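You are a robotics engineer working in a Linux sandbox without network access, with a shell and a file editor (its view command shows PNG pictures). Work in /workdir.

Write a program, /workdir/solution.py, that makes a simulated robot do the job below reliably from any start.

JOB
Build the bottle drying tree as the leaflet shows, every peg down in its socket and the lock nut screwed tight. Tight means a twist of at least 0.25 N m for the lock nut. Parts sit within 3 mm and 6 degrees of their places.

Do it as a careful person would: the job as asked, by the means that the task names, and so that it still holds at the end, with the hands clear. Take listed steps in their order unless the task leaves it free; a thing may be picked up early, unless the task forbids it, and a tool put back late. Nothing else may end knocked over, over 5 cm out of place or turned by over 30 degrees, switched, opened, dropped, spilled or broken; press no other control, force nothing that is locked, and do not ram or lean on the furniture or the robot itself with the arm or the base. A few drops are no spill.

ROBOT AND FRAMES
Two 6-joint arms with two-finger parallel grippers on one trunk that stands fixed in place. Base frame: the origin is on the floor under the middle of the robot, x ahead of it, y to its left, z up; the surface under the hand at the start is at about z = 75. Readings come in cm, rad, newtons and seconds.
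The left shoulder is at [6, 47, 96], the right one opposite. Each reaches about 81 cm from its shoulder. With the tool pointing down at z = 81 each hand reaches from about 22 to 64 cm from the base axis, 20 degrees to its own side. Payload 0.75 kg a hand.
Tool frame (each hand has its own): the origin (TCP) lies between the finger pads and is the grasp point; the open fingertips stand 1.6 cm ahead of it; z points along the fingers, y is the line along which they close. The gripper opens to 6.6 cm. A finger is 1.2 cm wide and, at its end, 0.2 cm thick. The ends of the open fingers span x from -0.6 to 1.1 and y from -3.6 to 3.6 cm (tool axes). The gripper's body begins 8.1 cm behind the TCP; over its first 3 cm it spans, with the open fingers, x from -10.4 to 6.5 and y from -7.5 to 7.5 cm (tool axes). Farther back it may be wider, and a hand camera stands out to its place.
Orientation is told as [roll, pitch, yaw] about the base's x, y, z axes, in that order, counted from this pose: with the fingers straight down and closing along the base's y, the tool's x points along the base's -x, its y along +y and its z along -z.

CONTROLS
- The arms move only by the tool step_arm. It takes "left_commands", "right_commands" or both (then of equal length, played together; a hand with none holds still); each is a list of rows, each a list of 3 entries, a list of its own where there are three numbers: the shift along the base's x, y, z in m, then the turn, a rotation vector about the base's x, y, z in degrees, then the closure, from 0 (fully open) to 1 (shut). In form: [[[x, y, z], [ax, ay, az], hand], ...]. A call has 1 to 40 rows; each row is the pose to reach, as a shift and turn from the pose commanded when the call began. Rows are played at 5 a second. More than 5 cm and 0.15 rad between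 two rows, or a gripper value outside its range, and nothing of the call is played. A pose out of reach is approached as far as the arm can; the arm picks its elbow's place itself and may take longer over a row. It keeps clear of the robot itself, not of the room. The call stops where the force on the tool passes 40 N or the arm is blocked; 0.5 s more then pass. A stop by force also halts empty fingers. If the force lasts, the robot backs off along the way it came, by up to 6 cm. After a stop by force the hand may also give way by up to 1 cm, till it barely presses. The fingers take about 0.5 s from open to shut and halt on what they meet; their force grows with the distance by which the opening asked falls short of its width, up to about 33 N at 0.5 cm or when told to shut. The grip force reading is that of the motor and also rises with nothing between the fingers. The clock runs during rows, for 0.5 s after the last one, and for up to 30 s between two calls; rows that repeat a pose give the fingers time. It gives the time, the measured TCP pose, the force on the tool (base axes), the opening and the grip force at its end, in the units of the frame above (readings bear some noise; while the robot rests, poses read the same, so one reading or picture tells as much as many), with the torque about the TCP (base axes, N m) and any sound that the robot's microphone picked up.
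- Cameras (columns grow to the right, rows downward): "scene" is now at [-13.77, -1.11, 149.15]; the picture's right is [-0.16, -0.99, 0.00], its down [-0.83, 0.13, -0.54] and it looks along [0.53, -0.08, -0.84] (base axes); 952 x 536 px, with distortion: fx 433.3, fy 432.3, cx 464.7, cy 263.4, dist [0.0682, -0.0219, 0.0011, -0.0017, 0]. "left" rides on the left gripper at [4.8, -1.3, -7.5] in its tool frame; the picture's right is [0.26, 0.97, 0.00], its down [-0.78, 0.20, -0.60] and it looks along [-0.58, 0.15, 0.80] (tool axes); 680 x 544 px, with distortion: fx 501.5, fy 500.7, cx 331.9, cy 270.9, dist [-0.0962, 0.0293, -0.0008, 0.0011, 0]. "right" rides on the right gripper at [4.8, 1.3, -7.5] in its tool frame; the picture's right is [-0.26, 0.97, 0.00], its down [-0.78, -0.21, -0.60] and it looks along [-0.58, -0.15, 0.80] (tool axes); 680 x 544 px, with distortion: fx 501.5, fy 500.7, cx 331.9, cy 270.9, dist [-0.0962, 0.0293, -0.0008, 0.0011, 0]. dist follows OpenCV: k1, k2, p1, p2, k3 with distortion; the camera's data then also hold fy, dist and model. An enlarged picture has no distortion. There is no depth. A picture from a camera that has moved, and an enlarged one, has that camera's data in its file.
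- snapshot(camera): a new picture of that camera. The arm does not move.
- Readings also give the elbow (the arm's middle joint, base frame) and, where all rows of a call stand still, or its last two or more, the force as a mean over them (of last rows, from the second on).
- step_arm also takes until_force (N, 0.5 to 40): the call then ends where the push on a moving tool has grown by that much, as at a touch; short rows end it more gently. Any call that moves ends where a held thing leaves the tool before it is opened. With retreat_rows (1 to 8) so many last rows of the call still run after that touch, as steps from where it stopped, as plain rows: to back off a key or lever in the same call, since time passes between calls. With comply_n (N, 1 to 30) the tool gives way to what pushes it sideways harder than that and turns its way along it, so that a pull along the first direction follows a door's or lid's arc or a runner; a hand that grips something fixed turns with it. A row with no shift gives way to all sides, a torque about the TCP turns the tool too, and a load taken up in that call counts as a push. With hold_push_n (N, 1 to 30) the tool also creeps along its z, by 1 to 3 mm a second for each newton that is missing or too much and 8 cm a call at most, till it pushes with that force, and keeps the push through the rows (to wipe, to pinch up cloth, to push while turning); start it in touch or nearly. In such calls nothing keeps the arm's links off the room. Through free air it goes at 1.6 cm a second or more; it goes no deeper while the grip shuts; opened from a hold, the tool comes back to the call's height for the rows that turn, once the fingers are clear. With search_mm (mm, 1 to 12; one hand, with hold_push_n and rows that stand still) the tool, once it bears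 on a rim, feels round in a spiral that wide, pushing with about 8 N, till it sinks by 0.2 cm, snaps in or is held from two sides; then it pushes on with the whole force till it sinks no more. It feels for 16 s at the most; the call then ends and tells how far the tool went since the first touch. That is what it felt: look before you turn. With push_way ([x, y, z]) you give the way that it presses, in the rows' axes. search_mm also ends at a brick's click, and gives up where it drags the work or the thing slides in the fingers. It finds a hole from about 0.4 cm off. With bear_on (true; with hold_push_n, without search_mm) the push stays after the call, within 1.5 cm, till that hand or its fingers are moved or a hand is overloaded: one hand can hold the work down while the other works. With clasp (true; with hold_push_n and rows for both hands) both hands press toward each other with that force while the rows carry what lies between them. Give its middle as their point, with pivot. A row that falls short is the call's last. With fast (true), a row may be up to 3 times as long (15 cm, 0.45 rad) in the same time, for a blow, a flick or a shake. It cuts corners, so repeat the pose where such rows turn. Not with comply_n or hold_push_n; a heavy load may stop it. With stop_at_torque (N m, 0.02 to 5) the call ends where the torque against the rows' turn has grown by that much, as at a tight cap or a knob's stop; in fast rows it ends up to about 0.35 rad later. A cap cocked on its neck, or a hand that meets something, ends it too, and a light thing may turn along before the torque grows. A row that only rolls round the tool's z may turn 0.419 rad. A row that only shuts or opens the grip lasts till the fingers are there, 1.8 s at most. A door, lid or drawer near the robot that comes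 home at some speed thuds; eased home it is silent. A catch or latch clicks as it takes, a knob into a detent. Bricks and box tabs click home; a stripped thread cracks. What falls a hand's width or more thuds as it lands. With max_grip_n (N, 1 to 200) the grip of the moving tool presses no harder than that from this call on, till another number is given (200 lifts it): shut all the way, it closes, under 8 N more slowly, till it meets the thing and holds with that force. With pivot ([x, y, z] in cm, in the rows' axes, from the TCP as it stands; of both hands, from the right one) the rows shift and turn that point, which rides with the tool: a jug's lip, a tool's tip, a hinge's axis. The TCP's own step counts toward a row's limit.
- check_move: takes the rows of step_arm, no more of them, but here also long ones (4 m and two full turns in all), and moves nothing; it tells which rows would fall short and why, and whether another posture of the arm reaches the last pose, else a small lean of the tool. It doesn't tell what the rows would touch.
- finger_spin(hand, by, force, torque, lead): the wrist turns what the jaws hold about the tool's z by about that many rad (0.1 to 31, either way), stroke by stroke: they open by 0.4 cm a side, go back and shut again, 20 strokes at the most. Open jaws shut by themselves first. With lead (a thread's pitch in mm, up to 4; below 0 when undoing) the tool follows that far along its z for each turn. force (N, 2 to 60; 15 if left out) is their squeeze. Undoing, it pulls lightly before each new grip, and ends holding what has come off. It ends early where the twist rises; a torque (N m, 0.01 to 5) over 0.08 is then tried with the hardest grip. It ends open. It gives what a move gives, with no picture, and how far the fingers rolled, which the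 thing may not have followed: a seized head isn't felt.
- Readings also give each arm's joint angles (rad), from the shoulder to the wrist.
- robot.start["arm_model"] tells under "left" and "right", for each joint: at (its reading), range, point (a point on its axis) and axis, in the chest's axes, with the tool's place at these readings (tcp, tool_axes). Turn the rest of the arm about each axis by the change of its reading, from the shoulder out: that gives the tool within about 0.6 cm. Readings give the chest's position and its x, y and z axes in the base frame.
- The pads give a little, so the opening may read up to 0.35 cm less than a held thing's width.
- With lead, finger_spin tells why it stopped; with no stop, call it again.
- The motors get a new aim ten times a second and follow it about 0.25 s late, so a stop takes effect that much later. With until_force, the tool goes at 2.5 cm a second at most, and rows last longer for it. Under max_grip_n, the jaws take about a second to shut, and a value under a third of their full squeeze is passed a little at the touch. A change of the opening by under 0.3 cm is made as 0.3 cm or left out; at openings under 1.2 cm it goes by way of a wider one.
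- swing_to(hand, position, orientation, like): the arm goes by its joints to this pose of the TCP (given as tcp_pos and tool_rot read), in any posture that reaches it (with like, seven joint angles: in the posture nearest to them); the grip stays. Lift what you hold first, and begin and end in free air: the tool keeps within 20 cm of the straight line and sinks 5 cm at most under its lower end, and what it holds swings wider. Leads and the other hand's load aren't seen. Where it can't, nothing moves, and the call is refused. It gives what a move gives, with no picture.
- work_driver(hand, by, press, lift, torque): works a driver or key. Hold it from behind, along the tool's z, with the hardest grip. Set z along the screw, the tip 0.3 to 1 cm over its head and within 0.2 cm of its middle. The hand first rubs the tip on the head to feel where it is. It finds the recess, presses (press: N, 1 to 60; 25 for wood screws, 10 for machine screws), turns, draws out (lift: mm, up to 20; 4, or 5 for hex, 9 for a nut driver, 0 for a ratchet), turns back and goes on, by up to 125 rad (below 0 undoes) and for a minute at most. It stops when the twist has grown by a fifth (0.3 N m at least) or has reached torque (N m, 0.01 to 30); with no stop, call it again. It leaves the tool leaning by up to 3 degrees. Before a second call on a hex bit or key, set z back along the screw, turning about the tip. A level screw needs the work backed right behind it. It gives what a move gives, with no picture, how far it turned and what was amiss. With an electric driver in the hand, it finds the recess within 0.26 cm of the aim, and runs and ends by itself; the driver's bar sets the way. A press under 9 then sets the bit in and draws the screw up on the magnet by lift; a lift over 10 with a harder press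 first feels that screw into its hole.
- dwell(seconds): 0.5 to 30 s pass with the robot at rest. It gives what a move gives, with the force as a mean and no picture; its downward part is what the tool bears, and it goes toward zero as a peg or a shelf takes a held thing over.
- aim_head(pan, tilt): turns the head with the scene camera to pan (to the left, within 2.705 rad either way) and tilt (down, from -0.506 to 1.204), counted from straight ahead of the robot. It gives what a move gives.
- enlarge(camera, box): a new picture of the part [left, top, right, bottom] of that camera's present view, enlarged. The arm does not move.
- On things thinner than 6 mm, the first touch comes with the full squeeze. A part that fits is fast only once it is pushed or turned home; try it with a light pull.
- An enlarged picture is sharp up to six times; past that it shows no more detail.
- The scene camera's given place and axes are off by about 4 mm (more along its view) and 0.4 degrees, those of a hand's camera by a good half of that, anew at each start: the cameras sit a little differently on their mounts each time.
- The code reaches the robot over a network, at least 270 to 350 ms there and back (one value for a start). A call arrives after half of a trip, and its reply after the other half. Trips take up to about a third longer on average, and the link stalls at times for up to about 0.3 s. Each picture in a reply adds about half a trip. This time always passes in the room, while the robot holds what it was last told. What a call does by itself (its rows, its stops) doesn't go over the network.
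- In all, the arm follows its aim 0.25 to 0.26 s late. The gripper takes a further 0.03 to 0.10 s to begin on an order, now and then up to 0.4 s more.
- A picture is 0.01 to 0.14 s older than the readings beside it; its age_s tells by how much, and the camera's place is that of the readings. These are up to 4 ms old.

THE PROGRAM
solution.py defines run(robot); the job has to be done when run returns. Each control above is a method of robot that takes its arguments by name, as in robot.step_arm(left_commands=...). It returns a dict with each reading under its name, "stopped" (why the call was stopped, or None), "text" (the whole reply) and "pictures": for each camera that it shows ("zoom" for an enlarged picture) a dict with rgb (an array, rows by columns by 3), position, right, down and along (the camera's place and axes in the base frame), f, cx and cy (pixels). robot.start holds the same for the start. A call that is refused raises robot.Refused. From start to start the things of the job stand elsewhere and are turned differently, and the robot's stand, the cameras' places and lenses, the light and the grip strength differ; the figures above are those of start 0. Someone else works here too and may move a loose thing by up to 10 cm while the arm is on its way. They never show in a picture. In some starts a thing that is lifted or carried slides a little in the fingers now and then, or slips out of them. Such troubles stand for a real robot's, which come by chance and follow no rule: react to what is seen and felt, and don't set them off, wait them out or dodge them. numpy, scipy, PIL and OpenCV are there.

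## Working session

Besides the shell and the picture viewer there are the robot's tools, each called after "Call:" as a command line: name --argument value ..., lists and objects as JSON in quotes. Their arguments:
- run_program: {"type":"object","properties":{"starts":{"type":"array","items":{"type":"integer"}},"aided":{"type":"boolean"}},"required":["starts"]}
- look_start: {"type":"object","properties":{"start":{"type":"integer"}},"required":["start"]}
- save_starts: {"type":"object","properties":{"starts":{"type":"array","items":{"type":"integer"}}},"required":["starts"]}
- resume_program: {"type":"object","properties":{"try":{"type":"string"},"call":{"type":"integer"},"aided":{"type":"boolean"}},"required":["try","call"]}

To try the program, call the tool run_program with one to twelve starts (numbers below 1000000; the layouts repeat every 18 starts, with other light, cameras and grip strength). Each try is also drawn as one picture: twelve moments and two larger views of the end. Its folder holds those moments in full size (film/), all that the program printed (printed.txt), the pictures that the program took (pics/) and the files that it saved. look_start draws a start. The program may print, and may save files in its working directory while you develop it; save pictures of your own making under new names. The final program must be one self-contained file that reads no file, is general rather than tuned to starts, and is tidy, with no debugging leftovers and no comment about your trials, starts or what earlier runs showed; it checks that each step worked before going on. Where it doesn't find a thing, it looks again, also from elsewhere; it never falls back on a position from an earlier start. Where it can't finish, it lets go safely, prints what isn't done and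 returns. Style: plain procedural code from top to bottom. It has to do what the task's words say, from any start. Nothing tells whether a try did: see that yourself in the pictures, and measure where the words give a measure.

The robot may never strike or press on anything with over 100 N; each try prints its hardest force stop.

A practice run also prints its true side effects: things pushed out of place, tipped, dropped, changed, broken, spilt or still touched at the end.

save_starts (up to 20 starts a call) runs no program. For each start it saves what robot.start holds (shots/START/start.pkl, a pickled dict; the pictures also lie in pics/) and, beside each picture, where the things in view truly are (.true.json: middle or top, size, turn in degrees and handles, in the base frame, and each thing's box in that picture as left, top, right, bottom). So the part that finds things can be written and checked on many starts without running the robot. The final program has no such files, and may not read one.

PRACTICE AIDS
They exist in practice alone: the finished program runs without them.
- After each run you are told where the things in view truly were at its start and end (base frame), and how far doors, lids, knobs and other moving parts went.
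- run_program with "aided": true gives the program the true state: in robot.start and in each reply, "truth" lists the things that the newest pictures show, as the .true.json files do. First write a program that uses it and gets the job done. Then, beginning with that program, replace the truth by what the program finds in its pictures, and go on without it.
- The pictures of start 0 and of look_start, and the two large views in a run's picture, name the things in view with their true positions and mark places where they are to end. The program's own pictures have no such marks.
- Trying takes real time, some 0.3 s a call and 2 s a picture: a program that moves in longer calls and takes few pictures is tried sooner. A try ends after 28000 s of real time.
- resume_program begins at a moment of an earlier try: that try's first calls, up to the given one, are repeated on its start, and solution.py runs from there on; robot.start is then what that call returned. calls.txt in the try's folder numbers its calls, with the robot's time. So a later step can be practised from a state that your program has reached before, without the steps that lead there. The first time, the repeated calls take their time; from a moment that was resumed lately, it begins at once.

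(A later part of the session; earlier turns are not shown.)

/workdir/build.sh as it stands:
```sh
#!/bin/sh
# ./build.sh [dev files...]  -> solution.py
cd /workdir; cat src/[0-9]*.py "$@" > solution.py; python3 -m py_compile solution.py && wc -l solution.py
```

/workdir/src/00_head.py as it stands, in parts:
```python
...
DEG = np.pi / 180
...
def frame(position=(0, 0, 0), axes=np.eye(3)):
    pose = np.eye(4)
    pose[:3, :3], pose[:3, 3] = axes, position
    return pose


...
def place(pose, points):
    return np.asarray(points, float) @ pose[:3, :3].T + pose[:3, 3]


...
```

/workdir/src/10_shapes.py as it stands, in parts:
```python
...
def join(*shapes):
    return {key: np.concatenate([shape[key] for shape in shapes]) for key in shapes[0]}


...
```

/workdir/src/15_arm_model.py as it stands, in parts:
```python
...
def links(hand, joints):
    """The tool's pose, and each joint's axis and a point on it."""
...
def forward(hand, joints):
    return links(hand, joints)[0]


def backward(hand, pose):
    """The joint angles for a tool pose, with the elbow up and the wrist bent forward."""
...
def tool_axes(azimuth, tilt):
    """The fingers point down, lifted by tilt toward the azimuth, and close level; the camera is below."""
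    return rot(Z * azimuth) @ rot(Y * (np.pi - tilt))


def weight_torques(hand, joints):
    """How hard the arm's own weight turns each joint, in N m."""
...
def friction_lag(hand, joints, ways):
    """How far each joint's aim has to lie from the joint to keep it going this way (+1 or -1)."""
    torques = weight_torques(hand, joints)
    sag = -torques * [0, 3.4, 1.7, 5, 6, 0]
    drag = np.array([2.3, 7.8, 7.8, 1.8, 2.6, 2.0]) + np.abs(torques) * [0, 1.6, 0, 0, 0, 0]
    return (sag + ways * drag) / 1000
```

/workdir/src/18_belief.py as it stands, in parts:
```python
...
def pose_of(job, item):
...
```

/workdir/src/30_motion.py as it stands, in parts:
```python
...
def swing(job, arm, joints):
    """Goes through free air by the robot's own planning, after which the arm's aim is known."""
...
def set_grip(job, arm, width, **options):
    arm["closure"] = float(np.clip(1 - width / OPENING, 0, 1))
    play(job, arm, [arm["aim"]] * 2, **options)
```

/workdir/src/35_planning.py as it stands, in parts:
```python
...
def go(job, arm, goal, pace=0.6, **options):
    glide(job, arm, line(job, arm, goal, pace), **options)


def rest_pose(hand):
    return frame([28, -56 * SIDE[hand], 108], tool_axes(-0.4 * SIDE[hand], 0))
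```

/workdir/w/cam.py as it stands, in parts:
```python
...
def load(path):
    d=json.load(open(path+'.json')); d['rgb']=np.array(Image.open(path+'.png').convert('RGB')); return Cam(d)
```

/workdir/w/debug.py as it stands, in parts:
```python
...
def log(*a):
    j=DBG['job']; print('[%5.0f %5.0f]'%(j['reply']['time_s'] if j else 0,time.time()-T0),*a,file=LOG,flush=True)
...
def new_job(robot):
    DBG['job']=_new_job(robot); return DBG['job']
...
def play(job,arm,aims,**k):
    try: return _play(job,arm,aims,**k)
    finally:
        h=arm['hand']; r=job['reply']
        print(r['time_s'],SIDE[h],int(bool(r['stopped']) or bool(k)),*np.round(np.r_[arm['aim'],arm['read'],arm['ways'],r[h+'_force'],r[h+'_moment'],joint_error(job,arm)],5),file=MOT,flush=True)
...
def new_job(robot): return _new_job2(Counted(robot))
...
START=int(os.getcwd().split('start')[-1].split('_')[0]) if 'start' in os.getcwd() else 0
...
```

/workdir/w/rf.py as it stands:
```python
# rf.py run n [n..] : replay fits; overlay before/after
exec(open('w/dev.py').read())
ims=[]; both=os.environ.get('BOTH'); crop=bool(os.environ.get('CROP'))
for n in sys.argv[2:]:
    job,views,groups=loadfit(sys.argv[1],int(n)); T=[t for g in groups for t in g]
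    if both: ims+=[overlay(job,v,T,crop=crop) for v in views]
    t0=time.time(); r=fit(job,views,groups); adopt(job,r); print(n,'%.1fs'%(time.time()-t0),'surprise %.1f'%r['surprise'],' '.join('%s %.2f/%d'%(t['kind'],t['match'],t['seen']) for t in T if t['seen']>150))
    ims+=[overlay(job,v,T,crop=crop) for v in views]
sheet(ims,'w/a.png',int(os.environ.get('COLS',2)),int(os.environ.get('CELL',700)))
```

Call:
run_program --starts '[0,1,2,3,4]'

```text
start 0: the program ran to its end; ended at 58 s after 22 calls; force stops 0; side effects: none; picture: runs/017_start0/film.png
truly, at the start (base frame, cm): spacer ring middle [36.2, -35.2, 77.2], turned -86.0 degrees; peg hub middle [52.6, -30.1, 78.5], turned -17.0 degrees; long peg middle [49.0, 24.2, 81.9], turned -90.0 degrees; long peg middle [49.0, 19.8, 81.9], turned -90.0 degrees; long peg middle [49.0, 15.4, 81.9], turned -90.0 degrees; long peg middle [49.0, 11.0, 81.9], turned -90.0 degrees; spacer ring middle [28.9, -36.9, 77.2], turned -143.0 degrees; peg hub middle [50.6, -50.6, 77.7], turned -110.0 degrees; long peg middle [54.5, 24.2, 81.9], turned -90.0 degrees; long peg middle [54.5, 19.8, 81.9], turned -90.0 degrees; long peg middle [54.5, 15.4, 81.9], turned -90.0 degrees; long peg middle [54.5, 11.0, 81.9], turned -90.0 degrees; spacer ring middle [62.6, -36.7, 77.2], turned -103.0 degrees; peg hub middle [34.1, -50.8, 77.7], turned 116.0 degrees; short peg middle [39.5, 24.2, 80.2], turned -90.0 degrees; short peg middle [39.5, 19.8, 80.2], turned -90.0 degrees
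truly, at the end (base frame, cm): spacer ring middle [36.2, -35.2, 77.2], turned -86.0 degrees; peg hub middle [52.6, -30.1, 78.5], turned -17.0 degrees; long peg middle [49.0, 24.2, 81.9], turned -90.0 degrees; long peg middle [49.0, 19.8, 81.9], turned -90.0 degrees; long peg middle [49.0, 15.4, 81.9], turned -90.0 degrees; long peg middle [49.0, 11.0, 81.9], turned -90.0 degrees; spacer ring middle [28.9, -36.9, 77.2], turned -143.0 degrees; peg hub middle [50.6, -50.6, 77.7], turned -110.0 degrees; long peg middle [54.5, 24.2, 81.9], turned -90.0 degrees; long peg middle [54.5, 19.8, 81.9], turned -90.0 degrees; long peg middle [54.5, 15.4, 81.9], turned -90.0 degrees; long peg middle [54.5, 11.0, 81.9], turned -90.0 degrees; spacer ring middle [62.6, -36.7, 77.2], turned -103.0 degrees; peg hub middle [34.1, -50.8, 77.7], turned 116.0 degrees; short peg middle [39.5, 24.2, 80.2], turned -90.0 degrees; short peg middle [39.5, 19.8, 80.2], turned -90.0 degrees
a pose is out of the right arm's reach

start 1: the program ran to its end; ended at 59 s after 22 calls; force stops 0; side effects: none; picture: runs/017_start1/film.png
truly, at the start (base frame, cm): spacer ring middle [31.1, -12.2, 77.2], turned -19.0 degrees; peg hub middle [54.0, -24.8, 78.5], turned -90.0 degrees; long peg middle [49.0, 29.2, 81.9], turned -90.0 degrees; long peg middle [49.0, 24.8, 81.9], turned -90.0 degrees; long peg middle [49.0, 20.4, 81.9], turned -90.0 degrees; long peg middle [49.0, 16.0, 81.9], turned -90.0 degrees; spacer ring middle [45.5, -25.6, 77.2], turned -110.0 degrees; peg hub middle [52.8, -40.6, 78.5], turned -134.0 degrees; long peg middle [54.5, 29.2, 81.9], turned -90.0 degrees; long peg middle [54.5, 24.8, 81.9], turned -90.0 degrees; long peg middle [54.5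, 20.4, 81.9], turned -90.0 degrees; long peg middle [54.5, 16.0, 81.9], turned -90.0 degrees; spacer ring middle [30.2, -31.5, 77.2], turned 123.0 degrees; peg hub middle [36.7, -42.2, 78.5], turned 93.0 degrees; short peg middle [39.5, 29.2, 80.2], turned -90.0 degrees; short peg middle [39.5, 24.8, 80.2], turned -90.0 degrees
truly, at the end (base frame, cm): spacer ring middle [31.1, -12.2, 77.2], turned -19.0 degrees; peg hub middle [54.0, -24.8, 78.5], turned -90.0 degrees; long peg middle [49.0, 29.2, 81.9], turned -90.0 degrees; long peg middle [49.0, 24.8, 81.9], turned -90.0 degrees; long peg middle [49.0, 20.4, 81.9], turned -90.0 degrees; long peg middle [49.0, 16.0, 81.9], turned -90.0 degrees; spacer ring middle [45.5, -25.6, 77.2], turned -110.0 degrees; peg hub middle [52.8, -40.6, 78.5], turned -134.0 degrees; long peg middle [54.5, 29.2, 81.9], turned -90.0 degrees; long peg middle [54.5, 24.8, 81.9], turned -90.0 degrees; long peg middle [54.5, 20.4, 81.9], turned -90.0 degrees; long peg middle [54.5, 16.0, 81.9], turned -90.0 degrees; spacer ring middle [30.2, -31.5, 77.2], turned 123.0 degrees; peg hub middle [36.7, -42.2, 78.5], turned 93.0 degrees; short peg middle [39.5, 29.2, 80.2], turned -90.0 degrees; short peg middle [39.5, 24.8, 80.2], turned -90.0 degrees
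a pose is out of the right arm's reach

start 2: the program ran to its end; ended at 516 s after 242 calls; force stops 0; side effects: bt peg5 is still touched; picture: runs/017_start2/film.png
truly, at the start (base frame, cm): spacer ring middle [52.2, -29.7, 77.2], turned 97.0 degrees; peg hub middle [71.0, -41.2, 78.5], turned -6.0 degrees; long peg middle [59.0, 29.2, 81.9], turned -90.0 degrees; long peg middle [59.0, 24.8, 81.9], turned -90.0 degrees; long peg middle [59.0, 20.4, 81.9], turned -90.0 degrees; long peg middle [59.0, 16.0, 81.9], turned -90.0 degrees; spacer ring middle [59.5, -21.8, 77.2], turned 98.0 degrees; peg hub middle [58.0, -46.8, 77.3], turned -5.0 degrees; long peg middle [64.5, 29.2, 81.9], turned -90.0 degrees; long peg middle [64.5, 24.8, 81.9], turned -90.0 degrees; long peg middle [64.5, 20.4, 81.9], turned -90.0 degrees; long peg middle [64.5, 16.0, 81.9], turned -90.0 degrees; spacer ring middle [60.6, -33.1, 77.2], turned -1.0 degrees; peg hub middle [43.5, -42.2, 78.5], turned 48.0 degrees; short peg middle [49.5, 29.2, 80.2], turned -90.0 degrees; short peg middle [49.5, 24.8, 80.2], turned -90.0 degrees
truly, at the end (base frame, cm): spacer ring middle [57.1, -6.2, 79.2], turned 26.0 degrees; peg hub middle [71.0, -41.2, 78.5], turned -6.0 degrees; long peg middle [62.6, -3.5, 85.7], turned 125.0 degrees; long peg middle [59.8, -11.7, 85.8], turned 46.0 degrees; long peg middle [51.6, -8.9, 85.7], turned -39.0 degrees; long peg middle [59.0, 16.0, 81.9], turned -90.0 degrees; spacer ring middle [59.5, -21.8, 77.2], turned 98.0 degrees; peg hub middle [58.0, -46.8, 77.3], turned -5.0 degrees; long peg middle [52.7, 0.7, 89.8], turned -157.0 degrees; long peg middle [64.5, 24.8, 81.9], turned -90.0 degrees; long peg middle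 [64.5, 20.4, 81.9], turned -90.0 degrees; long peg middle [64.5, 16.0, 81.9], turned -90.0 degrees; spacer ring middle [60.6, -33.1, 77.2], turned -1.0 degrees; peg hub middle [57.1, -6.2, 82.5], turned -64.0 degrees; short peg middle [49.5, 29.2, 80.2], turned -90.0 degrees; short peg middle [49.5, 24.8, 80.2], turned -90.0 degrees
the long is not seen in the hand

start 3: the program ran to its end; ended at 79 s after 30 calls; force stops 0; side effects: none; picture: runs/017_start3/film.png
truly, at the start (base frame, cm): spacer ring middle [41.0, -33.5, 77.2], turned 178.0 degrees; peg hub middle [54.0, -34.8, 78.5], turned -90.0 degrees; long peg middle [49.0, 19.2, 81.9], turned -90.0 degrees; long peg middle [49.0, 14.8, 81.9], turned -90.0 degrees; long peg middle [49.0, 10.4, 81.9], turned -90.0 degrees; long peg middle [49.0, 6.0, 81.9], turned -90.0 degrees; spacer ring middle [29.9, -32.8, 77.2], turned -101.0 degrees; peg hub middle [61.6, -49.4, 78.5], turned 75.0 degrees; long peg middle [54.5, 19.2, 81.9], turned -90.0 degrees; long peg middle [54.5, 14.8, 81.9], turned -90.0 degrees; long peg middle [54.5, 10.4, 81.9], turned -90.0 degrees; long peg middle [54.5, 6.0, 81.9], turned -90.0 degrees; spacer ring middle [31.5, -25.7, 77.2], turned 111.0 degrees; peg hub middle [36.9, -46.7, 78.5], turned -112.0 degrees; short peg middle [39.5, 19.2, 80.2], turned -90.0 degrees; short peg middle [39.5, 14.8, 80.2], turned -90.0 degrees
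truly, at the end (base frame, cm): spacer ring middle [41.0, -33.5, 77.2], turned 178.0 degrees; peg hub middle [54.0, -34.8, 78.5], turned -90.0 degrees; long peg middle [49.0, 19.2, 81.9], turned -90.0 degrees; long peg middle [49.0, 14.8, 81.9], turned -90.0 degrees; long peg middle [49.0, 10.4, 81.9], turned -90.0 degrees; long peg middle [49.0, 6.0, 81.9], turned -90.0 degrees; spacer ring middle [29.9, -32.8, 77.2], turned -101.0 degrees; peg hub middle [61.6, -49.4, 78.5], turned 75.0 degrees; long peg middle [54.5, 19.2, 81.9], turned -90.0 degrees; long peg middle [54.5, 14.8, 81.9], turned -90.0 degrees; long peg middle [54.5, 10.4, 81.9], turned -90.0 degrees; long peg middle [54.5, 6.0, 81.9], turned -90.0 degrees; spacer ring middle [31.5, -25.7, 77.2], turned 111.0 degrees; peg hub middle [36.9, -46.7, 78.5], turned -112.0 degrees; short peg middle [39.5, 19.2, 80.2], turned -90.0 degrees; short peg middle [39.5, 14.8, 80.2], turned -90.0 degrees
a pose is out of the right arm's reach

start 4: the program ran to its end; ended at 186 s after 68 calls; force stops 0; side effects: bt spacer1 is still touched; picture: runs/017_start4/film.png
truly, at the start (base frame, cm): spacer ring middle [52.1, -42.7, 77.2], turned -14.0 degrees; peg hub middle [54.0, -24.8, 78.5], turned -90.0 degrees; long peg middle [49.0, 29.2, 81.9], turned -90.0 degrees; long peg middle [49.0, 24.8, 81.9], turned -90.0 degrees; long peg middle [49.0, 20.4, 81.9], turned -90.0 degrees; long peg middle [49.0, 16.0, 81.9], turned -90.0 degrees; spacer ring middle [28.6, -32.1, 77.2], turned 63.0 degrees; peg hub middle [41.2, -31.5, 78.5], turned 174.0 degrees; long peg middle [54.5, 29.2, 81.9], turned -90.0 degrees; long peg middle [54.5, 24.8, 81.9], turned -90.0 degrees;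 long peg middle [54.5, 20.4, 81.9], turned -90.0 degrees; long peg middle [54.5, 16.0, 81.9], turned -90.0 degrees; spacer ring middle [45.6, -41.5, 77.2], turned 40.0 degrees; peg hub middle [35.0, -43.0, 78.5], turned -16.0 degrees; short peg middle [39.5, 29.2, 80.2], turned -90.0 degrees; short peg middle [39.5, 24.8, 80.2], turned -90.0 degrees
truly, at the end (base frame, cm): spacer ring middle [48.0, -5.1, 101.2], turned -105.0 degrees; peg hub middle [54.0, -24.8, 78.5], turned -90.0 degrees; long peg middle [49.0, 29.2, 81.9], turned -90.0 degrees; long peg middle [49.0, 24.8, 81.9], turned -90.0 degrees; long peg middle [49.0, 20.4, 81.9], turned -90.0 degrees; long peg middle [49.0, 16.0, 81.9], turned -90.0 degrees; spacer ring middle [28.6, -32.1, 77.2], turned 63.0 degrees; peg hub middle [41.2, -31.5, 78.5], turned 174.0 degrees; long peg middle [54.5, 29.2, 81.9], turned -90.0 degrees; long peg middle [54.5, 24.8, 81.9], turned -90.0 degrees; long peg middle [54.5, 20.4, 81.9], turned -90.0 degrees; long peg middle [54.5, 16.0, 81.9], turned -90.0 degrees; spacer ring middle [45.6, -41.5, 77.2], turned 40.0 degrees; peg hub middle [35.0, -43.0, 78.5], turned -17.0 degrees; short peg middle [39.5, 29.2, 80.2], turned -90.0 degrees; short peg middle [39.5, 24.8, 80.2], turned -90.0 degrees
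the ring part does not go over the post
```

```bash
cd /workdir; grep -E "work_in|PLAN|PEG|peg in|TRAY|carried|TROUBLE|REJ|REPLY" runs/017_start2/log.txt | cut -c1-170; tail -3 runs/017_start2/log.txt | cut -c1-330; echo; grep -E "work_in|PLAN|fit (7|8|9|10)" runs/017_start4/log.txt | cut -c1-250; for s in 0 1 3; do tail -7 runs/017_start$s/log.txt | grep -v fit | cut -c1-140; done
```

```text
[   54    88] PLAN ring [ 51.92 -29.7   76.27] az 76 tilt 55 az on post 69 fall 3.5 0.5s
[   91   143]   work_in [0. 0.] 0 [ 0.14  0.   -0.19] [9.5, 2.9, 13.2]
[   94   149]   work_in [0. 0.] 4 [ 0.03 -0.01 -1.05] [-18.9, -8.8, -1.0]
[  104   172] PLAN red [ 43.4  -42.08  76.31] az 93 tilt 40 az on post 45 fall 4.8 0.1s
[  139   220]   work_in [0. 0.] 0 [ 0.05  0.11 -0.1 ] [18.3, 13.2, 6.4]
[  141   226]   work_in [0. 0.] 4 [-0.02  0.03 -0.95] [-17.2, -11.9, -7.6]
[  151   250] PLAN tray [57.48 -5.26 76.31] yaw -0 to [57.48 -5.26] turn 44 rating -0.7 az -0 tilt 40 0.1s
[  170   276] carried right tcp [57.16 -5.54 89.56] miss [0.01 0.01 0.01] [ 0.66  0.71 -1.07] F [-0.2, 3.4, -8.7] M [0.07, -0.34, -0.51] w 2.02 lead [ -2 -55  -9  -2  -3 
[  178   290] TRAY [57.34 -5.37 76.3 ] yaw 39.5 wanted [57.48 -5.26] 43.3
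[  178   290] PLAN peg [58.9  29.2  76.22] az -19 tilt 0 0.1s
[  216   355]   work_in [0. 0.] 0 [-0.08 -0.01 -1.19] [-14.5, 13.9, 0.4]
[  218   361] peg in socket [ 0.09  0.06 -1.88]
[  220   366] peg in socket [ 0.15  0.02 -2.4 ]
[  222   372] peg in socket [-0.48 -0.04 -2.49]
[  226   385] PEG IN [ 0.01  0.   -2.33] [ 1.4  -0.68 57.27]
[  230   390] PLAN tray [57.4  -5.36 76.26] yaw 40 to [57.4  -5.36] turn 95 rating -20.0  0.0s
[  230   390] PLAN tray [57.4  -5.36 76.26] yaw 40 to [57.4  -5.36] turn 47 rating -0.9 az 40 tilt 40 0.0s
[  244   416] carried right tcp [57.47 -5.96 89.47] miss [ 0.12 -0.09  0.02] [ 0.11  1.19 -2.39] F [-25.4, -12.1, 0.4] M [0.12, -0.35, -1.07] w 2.02 lead [ -1  -3 -22  10
[  255   433] TRAY [57.38 -5.45 76.24] yaw 80.8 wanted [57.4  -5.36] 86.7
[  255   433] PLAN tray [57.38 -5.45 76.24] yaw 81 to [57.4  -5.36] turn 47 rating -0.9 az -9 tilt 45 0.0s
[  272   460] carried right tcp [56.98 -5.69 94.26] miss [ 0.01 -0.11 -0.03] [ 1.3   0.89 -1.8 ] F [16.7, 15.9, -2.7] M [-0.22, 0.11, -0.72] w 2.07 lead [ -1 -53  -4   4 
[  280   476] TRAY [57.26 -5.52 76.24] yaw 122.2 wanted [57.4  -5.36] 128.3
[  280   477] PLAN peg [58.92 24.89 76.14] az -23 tilt 5 0.1s
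[  316   541]   work_in [0. 0.] 0 [-0.01 -0.07 -1.18] [-14.4, 11.1, 1.1]
[  318   546] peg in socket [ 0.03  0.07 -1.79]
[  320   551] peg in socket [ 0.01  0.07 -2.38]
[  322   556] peg in socket [-0.5  -0.06 -2.47]
[  325   568] PEG IN [-0.01 -0.   -2.34] [ 2.18 -0.36 57.25]
[  330   571] PLAN tray [57.29 -5.55 76.22] yaw 122 to [57.29 -5.55] turn 102 rating -20.0  0.0s
[  330   571] PLAN tray [57.29 -5.55 76.22] yaw 122 to [57.29 -5.55] turn 51 rating -0.8 az 32 tilt 40 0.1s
[  344   600] carried right tcp [57.33 -6.15 92.01] miss [ 0.16 -0.19  0.02] [-0.09  1.11 -1.57] F [-25.2, -13.1, -0.5] M [0.09, -0.55, -0.96] w 2.02 lead [  2  -9 -11  1
[  355   619] TRAY [57.32 -5.79 76.22] yaw 168.7 wanted [57.29 -5.55] 172.6
[  355   619] PLAN tray [57.32 -5.79 76.22] yaw 169 to [57.29 -5.55] turn 51 rating -0.9 az -11 tilt 45 0.0s
[  372   651] carried right tcp [56.81 -6.04 94.39] miss [ 0.04 -0.25 -0.02] [ 0.75  1.07 -1.41] F [16.6, 14.3, -2.8] M [-0.25, 0.03, -0.77] w 2.04 lead [  0 -52   2   0 
[  381   669] TRAY [57.15 -5.82 76.22] yaw -147.2 wanted [57.29 -5.55] -141.1
[  381   670] PLAN peg [58.93 20.5  76.1 ] az -27 tilt 5 0.1s
[  425   748]   work_in [0. 0.] 0 [ 0.09  0.06 -1.19] [-14.4, 12.4, 2.0]
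[  426   753] peg in socket [-0.03 -0.08 -1.81]
[  428   760] peg in socket [-0.05 -0.02 -2.32]
[  430   765] peg in socket [-0.43 -0.08 -2.51]
[  434   777] PEG IN [-0.   -0.02 -2.31] [ 2.   -0.49 57.26]
[  439   782] PLAN tray [57.16 -5.84 76.23] yaw -146 to [57.16 -5.84] turn 99 rating -20.0  0.0s
[  439   782] PLAN tray [57.16 -5.84 76.23] yaw -146 to [57.16 -5.84] turn 50 rating -0.8 az 34 tilt 40 0.0s
[  453   806] carried right tcp [57.26 -6.31 92.  ] miss [ 0.17 -0.07  0.01] [ 0.19  1.35 -1.89] F [-23.0, -11.7, -0.4] M [0.06, -0.32, -1.01] w 2.03 lead [ -1 -13  -5   
[  463   826] TRAY [57.23 -6.   76.23] yaw -100.9 wanted [57.16 -5.84] -95.9
[  463   826] PLAN tray [57.23 -6.   76.23] yaw -101 to [57.16 -5.84] turn 50 rating -0.9 az -11 tilt 45 0.0s
[  480   862] carried right tcp [56.95 -6.18 94.34] miss [ 0.2  -0.16 -0.05] [ 1.01  0.77 -1.3 ] F [10.4, 9.0, -6.7] M [0.13, -0.26, -0.49] w 2.18 lead [  2 -55   2  -5  
[  489   882] TRAY [57.11 -6.09 76.24] yaw -56.8 wanted [57.16 -5.84] -51.3
[  489   882] PLAN peg [64.47 29.31 76.12] az -17 tilt 10 0.1s
[  515   928]   REJECTED
[  515   928] TROUBLE the long is not seen in the hand
[  515   928] fit 42 surprise 2.9 cam 0.03,0.06 0.04,0.08 | base 0.68/3598 long 0.80/248 long 0.09/555 long 0.14/611 long 0.80/200 long 0.75/216 ring 0.92/168 ring 0.84/239 red 0.35/1840 long 0.85/995 d0.19,0.1
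[  515   928]   REJECTED
[  515   928] TROUBLE the long is not seen in the hand

[   53    85] PLAN ring [ 52.08 -42.86  76.1 ] az 85 tilt 60 az on post 9 fall 0.1 0.9s
[   67   100] fit 7 surprise 7.0 cam 0.18,0.44 | base 0.77/1198 d0.25,0.2 ring 0.85/767 d0.50,0.9 ring 0.87/701 d0.32,0.3 green 0.87/463 d0.30,0.2 red 0.82/1003 d0.31,0.2
[   85   129] fit 8 surprise 3.7 cam 0.03,0.03 0.14,0.24 | base 0.79/1218 ring 0.93/235 red 0.82/179 green 0.90/520 red 0.84/815 ring 0.87/599 d0.19,1.5
[   95   140]   work_in [0. 0.] 0 [ 0.3  -0.04  0.3 ] [-0.5, 2.7, 12.0]
[   97   144]   work_in [0. 0.] 4 [0.23 0.03 0.3 ] [7.9, 14.2, 4.5]
[  100   152]   work_in [0. 0.] -4 [ 0.31 -0.05  0.24] [-6.2, -12.7, 7.3]
[  102   156]   work_in [0. 0.] -8 [ 0.31 -0.08  0.25] [-4.8, -11.7, 6.2]
[  107   168]   work_in [0. 0.] 8 [0.1  0.16 0.27] [5.9, 14.5, 2.9]
[  109   171]   work_in [0. 0.] 12 [0.11 0.16 0.24] [6.4, 12.1, 2.8]
[  116   189]   work_in [0. 0.] -12 [ 0.34 -0.09  0.19] [-7.0, -13.4, 6.3]
[  122   202] fit 9 surprise 3.5 cam 0.03,0.03 0.09,0.17 | base 0.75/1147 ring 0.93/235 red 0.82/177 green 0.92/438 red 0.87/816 ring 0.87/588 d0.13,2.6
[  129   212]   work_in [0. 0.] 0 [-0.02  0.22  0.05] [-1.7, 2.2, 11.8]
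[  131   218]   work_in [0. 0.] 4 [-0.06  0.16  0.11] [3.2, 12.3, 2.0]
[  134   227]   work_in [0. 0.] -4 [-0.04  0.16  0.06] [-9.3, -15.3, 5.7]
[  136   232]   work_in [0. 0.] -8 [-0.    0.17  0.09] [-13.1, -17.7, 6.3]
[  141   244]   work_in [0. 0.] 8 [-0.07  0.   -0.1 ] [4.2, 11.7, 1.6]
[  143   249]   work_in [0. 0.] 12 [ 0.03 -0.02 -0.04] [6.8, 13.3, 1.6]
[  150   268]   work_in [0. 0.] -12 [ 0.11  0.17 -0.03] [-8.1, -16.1, 4.1]
[  156   281] fit 10 surprise 10.9 cam 0.04,0.02 0.01,0.01 | base 0.72/1096 ring 0.93/235 red 0.76/178 green 0.91/411 red 0.84/817 ring 0.64/940 d0.24,6.2
[  162   290]   work_in [0. 0.] 0 [-0.07  0.23  0.03] [-2.4, -0.4, 11.0]
[  164   295]   work_in [0. 0.] 4 [-0.08  0.13  0.01] [3.1, 12.3, 1.5]
[  167   303]   work_in [0. 0.] -4 [-0.09  0.18  0.01] [-11.6, -17.1, 6.5]
[  169   308]   work_in [0. 0.] -8 [-0.07  0.19  0.05] [-13.0, -18.3, 7.1]
[  174   322]   work_in [0. 0.] 8 [-0.05  0.06 -0.06] [0.9, 8.1, 2.2]
[  176   327]   work_in [0. 0.] 12 [ 0.02  0.05 -0.1 ] [2.7, 9.9, 1.8]
[  184   346]   work_in [0. 0.] -12 [ 0.15  0.2  -0.01] [-5.6, -11.7, 4.8]
[   53    86] travel left tcp [ 26.55  -2.59 100.77] miss [-0.11  0.03 -0.16] [ 0.27  0.39 -0.29] F [-3.4, 16.9, -5.1] M [-0.27, 0.06, -0.15
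[   56    92] travel left tcp [ 38.69  -0.33 105.66] miss [-0.03  0.07 -0.29] [ 0.5   0.22 -0.16] F [-1.0, -0.3, -6.7] M [0.22, 0.07, 0.07] 
[   56    92] nut [29.95 -5.32 76.13]
[   58    93] set_grip right tcp [ 27.66 -56.34 108.23]  F [4.3, -0.5, 0.3] M [-0.05, 0.03, 0.0] w 6.6 lead [  3 -13 -13   0   5   5] ----++
[   58    93] TROUBLE a pose is out of the right arm's reach
[   54    88] travel left tcp [ 26.73   1.34 100.9 ] miss [-0.13 -0.    0.  ] [ 0.19 -0.2  -0.12] F [-4.0, 15.0, -4.0] M [-0.26, 0.04, -0.08
[   58    93] travel left tcp [ 38.25   5.06 106.16] miss [ 0.1  -0.04  0.26] [-0.27 -0.08  0.12] F [10.6, -14.9, 5.4] M [0.22, 0.23, -0.02]
[   58    93] nut [31.07 12.05 76.13]
[   59    94] set_grip right tcp [ 27.8  -55.78 107.89]  F [3.6, -0.9, -0.1] M [-0.03, -0.04, 0.0] w 6.6 lead [  0 -16  -5  -1  -1  -1] --+-
[   59    94] TROUBLE a pose is out of the right arm's reach
[   68    92] settle 0.12 right tcp [ 47.26 -15.77  83.47] miss [ 0.11 -0.05 -0.03] [ 0.03  0.1  -0.18] F [1.9, 1.1, 3.6] M [0.18, 0.09, 0.1
[   69    94] set_grip right tcp [ 47.24 -15.78  83.43]  F [5.8, 1.5, 5.3] M [0.0, 0.08, 0.47] w 1.99 lead [-2 -7  6  8 -3 -3] -+++--
[   73   103] carried right tcp [ 44.47 -10.18  83.49] miss [ 0.11 -0.36  0.06] [-0.46 -0.22 -0.52] F [-5.3, -4.0, -7.5] M [-0.21, 0.14, -0.
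[   75   105] set_grip right tcp [44.48 -9.88 83.75]  F [-3.6, -0.6, -4.7] M [-0.28, -0.17, -0.16] w 3.59 lead [  4 -34 -18   2   3   2] +--
[   77   108] go right tcp [ 44.2  -13.22  85.98] miss [-0.25 -0.06 -0.05] [-0.3   0.26  0.03] F [11.3, 5.5, -7.6] M [-0.16, -0.16, -0.3] w 
[   79   109] set_grip right tcp [ 44.14 -13.27  86.03]  F [8.8, 4.7, -6.5] M [-0.16, -0.13, -0.23] w 6.59 lead [ -2 -37  -3   2   3   1] --
[   79   109] TROUBLE a pose is out of the right arm's reach
```

```bash
cd /workdir && export OMP_NUM_THREADS=1 && grep -E "fit (3[6-9]|4[0-2])" runs/017_start2/log.txt | cut -c1-330; python3 w/rf.py 017_start2 39; cat > w/kp.py <<'E'
exec(open('w/dev.py').read())
rows=[]
for f in glob.glob('runs/01[1-7]_*/motion.txt'):
    M=np.atleast_2d(np.loadtxt(f)) if os.path.getsize(f) else []
    for r in M:
        h='right' if r[1]>0 else 'left'; q=r[9:15]; T,ways,pts=links(h,q)
        J=np.c_[np.cross(ways,T[:3,3]-pts)/100,ways]; tau=J@r[21:27]
        rows.append(np.r_[tau,(r[3:9]-q)*1000,r[15:21],weight_torques(h,q)])
R=np.array(rows); R=R[np.abs(R[:,6:12]).max(1)<90]; print(len(R))
for j in range(6):
    A=np.c_[R[:,6+j],R[:,12+j],R[:,18+j],np.ones(len(R))]; c=np.linalg.lstsq(A,R[:,j],rcond=None)[0]
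    print(j,'tau = %.3f*lead + %.2f*way + %.2f*weight + %.2f'%tuple(c),'resid %.2f'%np.std(A@c-R[:,j]),'sd %.2f'%np.std(R[:,j]))
E
python3 w/kp.py
```

```text
[  444   788] fit 36 surprise 1.8 cam 0.05,0.06 | base 0.88/1744 long 0.26/516 long 0.84/245 long 0.76/229
[  463   826] fit 37 surprise 3.5 cam 0.01,0.11 0.01,0.01 | base 0.87/5641 d0.13,3.1 long 1.00/199 long 0.77/450 d0.08,3.1 long 0.81/663 d0.24,3.1 long 0.57/449 d0.25,3.1 long 0.94/441 short 0.79/208 ring 0.96/253 ring 0.94/281 d0.13,3.1 ring 0.94/432 red 0.81/2052 d0.13,3.1
[  471   837] fit 38 surprise 3.2 cam 0.07,0.12 | base 0.90/1146 long 0.66/269 red 0.86/175
[  489   882] fit 39 surprise 4.2 cam 0.02,0.19 0.00,0.00 | base 0.82/5303 d0.23,4.2 long 1.00/187 long 0.42/522 d0.34,4.2 long 0.20/693 d0.41,4.2 long 0.14/351 d0.25,4.2 long 0.91/488 short 0.85/222 ring 0.95/261 ring 0.93/269 d0.23,4.2 ring 0.93/427 red 0.39/2164 d0.23,4.2
[  498   895] fit 40 surprise 0.9 cam 0.02,0.02 | long 0.90/427 long 0.83/362 long 1.00/384
[  515   927] fit 41 surprise 2.9 cam 0.03,0.06 0.04,0.08 | base 0.69/3598 long 0.80/248 long 0.09/549 long 0.13/611 long 0.80/200 long 0.75/216 ring 0.92/168 ring 0.84/236 red 0.35/1828 long 0.85/973 d0.20,0.1
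[  515   928] fit 42 surprise 2.9 cam 0.03,0.06 0.04,0.08 | base 0.68/3598 long 0.80/248 long 0.09/555 long 0.14/611 long 0.80/200 long 0.75/216 ring 0.92/168 ring 0.84/239 red 0.35/1840 long 0.85/995 d0.19,0.1
39 0.8s surprise 4.2 base 0.82/5303 long 1.00/187 long 0.42/522 long 0.20/693 long 0.14/351 long 0.91/488 short 0.85/222 ring 0.95/261 ring 0.93/269 ring 0.93/427 red 0.39/2164
927
0 tau = -0.104*lead + 0.00*way + 0.00*weight + -0.18 resid 1.23 sd 1.26
1 tau = -0.208*lead + 2.50*way + -0.68*weight + 0.27 resid 2.02 sd 2.92
2 tau = -0.149*lead + -1.97*way + -0.22*weight + 0.12 resid 1.76 sd 3.44
3 tau = -0.033*lead + 0.24*way + -0.27*weight + 0.04 resid 0.49 sd 0.55
4 tau = -0.013*lead + 0.43*way + -0.67*weight + 0.13 resid 2.15 sd 2.19
5 tau = -0.005*lead + 0.02*way + -0.00*weight + -0.00 resid 0.06 sd 0.06
```

```bash
cd /workdir && export OMP_NUM_THREADS=1 && cat > w/kp.py <<'E'
exec(open('w/dev.py').read())
import re
from scipy.optimize import least_squares
ev=[]
for run in ('014_start2','017_start2','017_start4'):
    M=np.loadtxt(f'runs/{run}/motion.txt'); L=open(f'runs/{run}/log.txt').read().split('\n')
    for l in L:
        kind='peck' if 'PECK' in l else 'work' if 'work_in' in l and float(l.split('] [')[0].split()[-1] if False else re.findall(r'\[([^\]]*)\]',l)[2].split()[-1])>-0.4 else 'carry' if 'carried' in l else None
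        if not kind: continue
        t=float(l[1:6]); r=M[np.argmin(np.abs(M[:,0]-t))]; h='right' if r[1]>0 else 'left'; q=r[9:15]+r[27:33]
        T,ways,pts=links(h,q); d=(r[3:9]-r[9:15]-friction_lag(h,q,r[15:21]))*1000
        ev.append((kind,np.c_[np.cross(ways,place(T,[0,0,1.5])-pts)/100,ways],d,r[21:27]))
for k in ('peck','work','carry'):
    D=np.array([e[2] for e in ev if e[0]==k]); print(k,len(D),D.mean(0),D.std(0))
sig=np.array([1.5,4,4,2,2.5,2])
def res(p,show=False):
    c=np.r_[np.exp(p[0]),3.8,np.exp(p[1:])]; out=[]
    for kind,J,d,F in ev:
        pri=np.r_[5,5,10,.05,.05,.05] if kind!='carry' else np.r_[5,5,10,.3,.3,1.5]
        A=c[:,None]*J*pri; S=A@A.T+np.diag(sig**2); w=0.25 if kind=='peck' else 1
        out.append(w*(d@np.linalg.solve(S,d)+np.linalg.slogdet(S)[1]))
        if show and (kind!='peck' or len(out)%20==0): print(kind,d.round(0),pri*(A.T@np.linalg.solve(S,d)),F)
    return sum(out)
from scipy.optimize import minimize
r=minimize(res,np.log([10,4,30,20,30]),method='Nelder-Mead'); print(np.exp(r.x)); 
import io,contextlib
b=io.StringIO()
with contextlib.redirect_stdout(b): res(r.x,True)
print('\n'.join(b.getvalue().split('\n')[::3]))
E
python3 w/kp.py
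```

```text
peck 60 [ 1.08 10.86  5.32 -6.03 -0.35 -1.71] [1.78 2.33 3.52 5.6  4.07 5.58]
work 23 [-1.98 16.2   3.32  6.33 -1.91  0.33] [2.14 2.31 3.73 8.06 4.42 8.27]
carry 7 [  2.    -0.51   1.55   0.65   1.51 -33.18] [1.44 3.31 5.4  4.65 4.76 8.85]
[  0.     0.6   10.41   3.42 134.27]
peck [-3. 12.  3. -7.  8.  4.] [-6.37 -2.17 -5.58  0.01  0.02 -0.01] [ 8.4   4.8   8.7  -0.11  0.14  0.27]
work [  3.  11.   3. -15.   2.   2.] [-1.08 -7.44 -5.68 -0.    0.01 -0.01] [ 9.5   2.9  13.2  -0.15  0.41  0.46]
carry [  1.   7.  -7.   6.  12. -43.] [-9.31  0.4  -1.33  0.    0.19  0.58] [-25.4  -12.1    0.4    0.12  -0.35  -1.07]
carry [  3.  -1.   2.  -2.  -4. -29.] [ 3.04  1.72  0.42  0.03 -0.07  0.28] [16.6  14.3  -2.8  -0.25  0.03 -0.77]
work [-1. 18.  9.  9. -2.  4.] [ 1.23  1.51 -7.54  0.03  0.   -0.01] [-0.5   2.7  12.   -0.24  0.11 -0.27]
work [ 0. 17.  9. 10. -4.  5.] [ 0.99  3.07 -7.26  0.03 -0.   -0.01] [ -4.8  -11.7    6.2    0.12   0.13   0.24]
work [ 1. 20. -3. 21.  8. -2.] [ -3.61  -7.98 -10.06  -0.01   0.     0.  ] [ -7.   -13.4    6.3    0.     0.     0.32]
work [-3. 19. -3. 13.  0. -5.] [-0.28 -0.6  -8.53 -0.03 -0.    0.02] [ -9.3  -15.3    5.7    0.05   0.12   0.32]
work [ -1.  18.  -4.  15.   1. -23.] [-5.81 -4.28 -9.58 -0.13 -0.04  0.07] [ 6.8  13.3   1.6  -0.09 -0.02 -0.39]
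work [-4. 17.  2.  3. -3.  6.] [ 4.32  4.37 -5.99  0.04  0.   -0.01] [ 3.1  12.3   1.5  -0.13 -0.05 -0.38]
work [ -4.  15.   7. -13.  -9.   6.] [ 9.21 15.42 -2.32  0.04 -0.   -0.01] [ 0.9   8.1   2.2  -0.11 -0.01 -0.46]
```

```bash
cd /workdir && cat > w/e10.py <<'E'
def run(robot):
    job=new_job(robot); hand='right' if START==1 else 'left'; arm=job['arms'][hand]; out=[]
    for h,a in job['arms'].items(): swing(job,a,backward(h,rest_pose(h)))
    set_grip(job,arm,0)
    spots={'right':[((38,-20),0.7,25),((62,-32),0.9,40),((62,-32),-0.3,40)],'left':[((33,5),-1.0,25),((33,5),-0.3,25)]}[hand]
    def both(q,tag):
        drag=(friction_lag(hand,q,np.ones(6))-friction_lag(hand,q,-np.ones(6)))/2; mid=q+friction_lag(hand,q,np.zeros(6))
        play(job,arm,[mid+s*drag*1.2 for s in (1,1,-1,-1,1,1,-1,-1,1,1,1)]); a=(arm['aim'].copy(),arm['read'].copy(),job['reply'][hand+'_force'],job['reply'][hand+'_moment'])
        play(job,arm,[mid-drag*1.2]*3); b=(arm['aim'].copy(),arm['read'].copy(),job['reply'][hand+'_force'],job['reply'][hand+'_moment'])
        out.append((tag,hand,q,a,b)); pickle.dump(out,open('kp.pkl','wb'))
    try:
      for n,(xy,az,tilt) in enumerate(spots):
        P=lambda z,dx=0,dy=0: frame([xy[0]+dx,xy[1]+dy,z],tool_axes(az,tilt*DEG))@frame(-1.6*Z)
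        go(job,arm,frame(3*Z)@pose_of(job,arm),2); go(job,arm,P(100),3); go(job,arm,P(84),2)
        both(backward(hand,P(82)),('free',n))
        go(job,arm,P(78),0.5)
        for z,dx,dy in ((75.5,0,0),(74.5,0,0),(73.5,0,0),(73.5,0.8,0),(73.5,-0.8,0),(73.5,0,0.8),(73.5,0,-0.8),(73.5,0,0)):
            go(job,arm,P(z,dx,dy),0.5,free=False); both(backward(hand,P(z,dx,dy)),('press',n))
        go(job,arm,P(82),0.6,free=False); both(backward(hand,P(82)),('free',n)); go(job,arm,P(100),2)
    except Trouble as e: print(e)
E
./build.sh w/debug.py w/e10.py
```

```text
1531 solution.py
```

Call:
run_program --starts '[1]'

```text
start 1: the program ran to its end; ended at 38 s after 16 calls; force stops 1, the hardest at 40 N; side effects: tree board is still touched; picture: runs/018_start1/film.png
truly, at the start (base frame, cm): spacer ring middle [31.1, -12.2, 77.2], turned -19.0 degrees; peg hub middle [54.0, -24.8, 78.5], turned -90.0 degrees; long peg middle [49.0, 29.2, 81.9], turned -90.0 degrees; long peg middle [49.0, 24.8, 81.9], turned -90.0 degrees; long peg middle [49.0, 20.4, 81.9], turned -90.0 degrees; long peg middle [49.0, 16.0, 81.9], turned -90.0 degrees; spacer ring middle [45.5, -25.6, 77.2], turned -110.0 degrees; peg hub middle [52.8, -40.6, 78.5], turned -134.0 degrees; long peg middle [54.5, 29.2, 81.9], turned -90.0 degrees; long peg middle [54.5, 24.8, 81.9], turned -90.0 degrees; long peg middle [54.5, 20.4, 81.9], turned -90.0 degrees; long peg middle [54.5, 16.0, 81.9], turned -90.0 degrees; spacer ring middle [30.2, -31.5, 77.2], turned 123.0 degrees; peg hub middle [36.7, -42.2, 78.5], turned 93.0 degrees; short peg middle [39.5, 29.2, 80.2], turned -90.0 degrees; short peg middle [39.5, 24.8, 80.2], turned -90.0 degrees
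truly, at the end (base frame, cm): spacer ring middle [31.1, -12.2, 77.2], turned -19.0 degrees; peg hub middle [54.0, -24.8, 78.5], turned -90.0 degrees; long peg middle [49.0, 29.2, 81.9], turned -90.0 degrees; long peg middle [49.0, 24.8, 81.9], turned -90.0 degrees; long peg middle [49.0, 20.4, 81.9], turned -90.0 degrees; long peg middle [49.0, 16.0, 81.9], turned -90.0 degrees; spacer ring middle [45.5, -25.6, 77.2], turned -110.0 degrees; peg hub middle [52.8, -40.6, 78.5], turned -134.0 degrees; long peg middle [54.5, 29.2, 81.9], turned -90.0 degrees; long peg middle [54.5, 24.8, 81.9], turned -90.0 degrees; long peg middle [54.5, 20.4, 81.9], turned -90.0 degrees; long peg middle [54.5, 16.0, 81.9], turned -90.0 degrees; spacer ring middle [30.2, -31.5, 77.2], turned 123.0 degrees; peg hub middle [36.7, -42.2, 78.5], turned 93.0 degrees; short peg middle [39.5, 29.2, 80.2], turned -90.0 degrees; short peg middle [39.5, 24.8, 80.2], turned -90.0 degrees
the right arm was stopped: stopped in row 7 (right hand): the force on the tool passed its limit at 40 N (the readings are from after the stop); the commanded pose is now the measured one
```

```bash
cd /workdir && export OMP_NUM_THREADS=1 && cut -c1-200 runs/018_start1/log.txt | tail -6; cat > w/kp2.py <<'E'
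exec(open('w/dev.py').read())
for f in sys.argv[1:]:
  for tag,h,q,a,b in pickle.load(open(f'runs/{f}/kp.pkl','rb')):
    rd=(a[1]+b[1])/2; d=((a[0]+b[0])/2-rd-friction_lag(h,rd,np.zeros(6)))*1000
    print(tag,place(forward(h,rd),[0,0,1.6]),'d',d.round(1),'swing',((a[1]-b[1])*1000).round(1),'F',(np.array(a[2])+b[2])/2,'M',(np.array(a[3])+b[3])/2)
E
python3 w/kp2.py 018_start1
```

```text
[   12    14] go right tcp [ 37.56 -20.39 101.61] miss [0.08 0.05 0.16] [ 0.14 -0.16 -0.17] F [-8.5, -9.2, -3.0] M [-0.2, 0.3, -0.01] w 0.0 lead [  2   0 -13   0  -6  -6] ++----
[   14    18] go right tcp [ 37.39 -20.37  85.34] miss [-0.09  0.07 -0.11] [-0.02 -0.14  0.35] F [1.6, 2.1, 5.8] M [-0.23, 0.23, 0.01] w 0.0 lead [ 0 -2 -1  0  1 -2] +++---
[   22    27] go right tcp [ 37.47 -20.49  79.58] miss [-0.01 -0.05  0.13] [-0.13 -0.09 -0.07] F [3.7, 1.2, 4.9] M [-0.21, 0.31, -0.05] w 0.0 lead [  1   2   0  19  -5 -18] +++--+
[   24    30] go right tcp [ 37.67 -20.24  77.71] miss [0.19 0.2  0.76] [ 0.46 -0.79 -0.07] F [-5.7, -6.8, 20.0] M [-0.21, 0.28, -0.05] w 0.0 lead [ -1  20  -1  46  -6 -49] ++++--
[   31    47] go right tcp [ 38.19 -19.89  77.69] miss [0.71 0.55 1.74] [ 1.84 -1.87 -0.18] F [-6.5, -7.8, 30.4] M [-0.25, 0.28, -0.05] w 0.0 lead [  4  41   2 -39   1  38] +++--+
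[   35    68]   REPLY stopped in row 7 (right hand): the force on the tool passed its limit at 40 N (the readings are from after the stop); the commanded pose is now the measured one ["right joints al
('free', 0) [ 37.95 -19.96  82.05] d [-2.7  1.5  0.6  7.8 -3.  -9.4] swing [  9.1   6.7   7.2 -21.1   3.1  40.2] F [-1.35 -0.65 -3.65] M [ 0.18 -0.21  0.01]
('press', 0) [ 38.51 -19.66  76.26] d [ 1.8 14.   4.9 -5.6  6.1  3.6] swing [  0.3  -1.    1.6 -26.5  -0.5  41.1] F [-3.25 -3.55  7.3 ] M [ 0.09 -0.16 -0.04]
('press', 0) [ 38.92 -19.32  76.25] d [  1.2  36.5   6.4  16.5   6.4 -11.4] swing [ 0.5 -1.6  5.9  5.  -8.3 -0.2] F [-3.1  -3.75 18.75] M [-0.2   0.24 -0.01]
```

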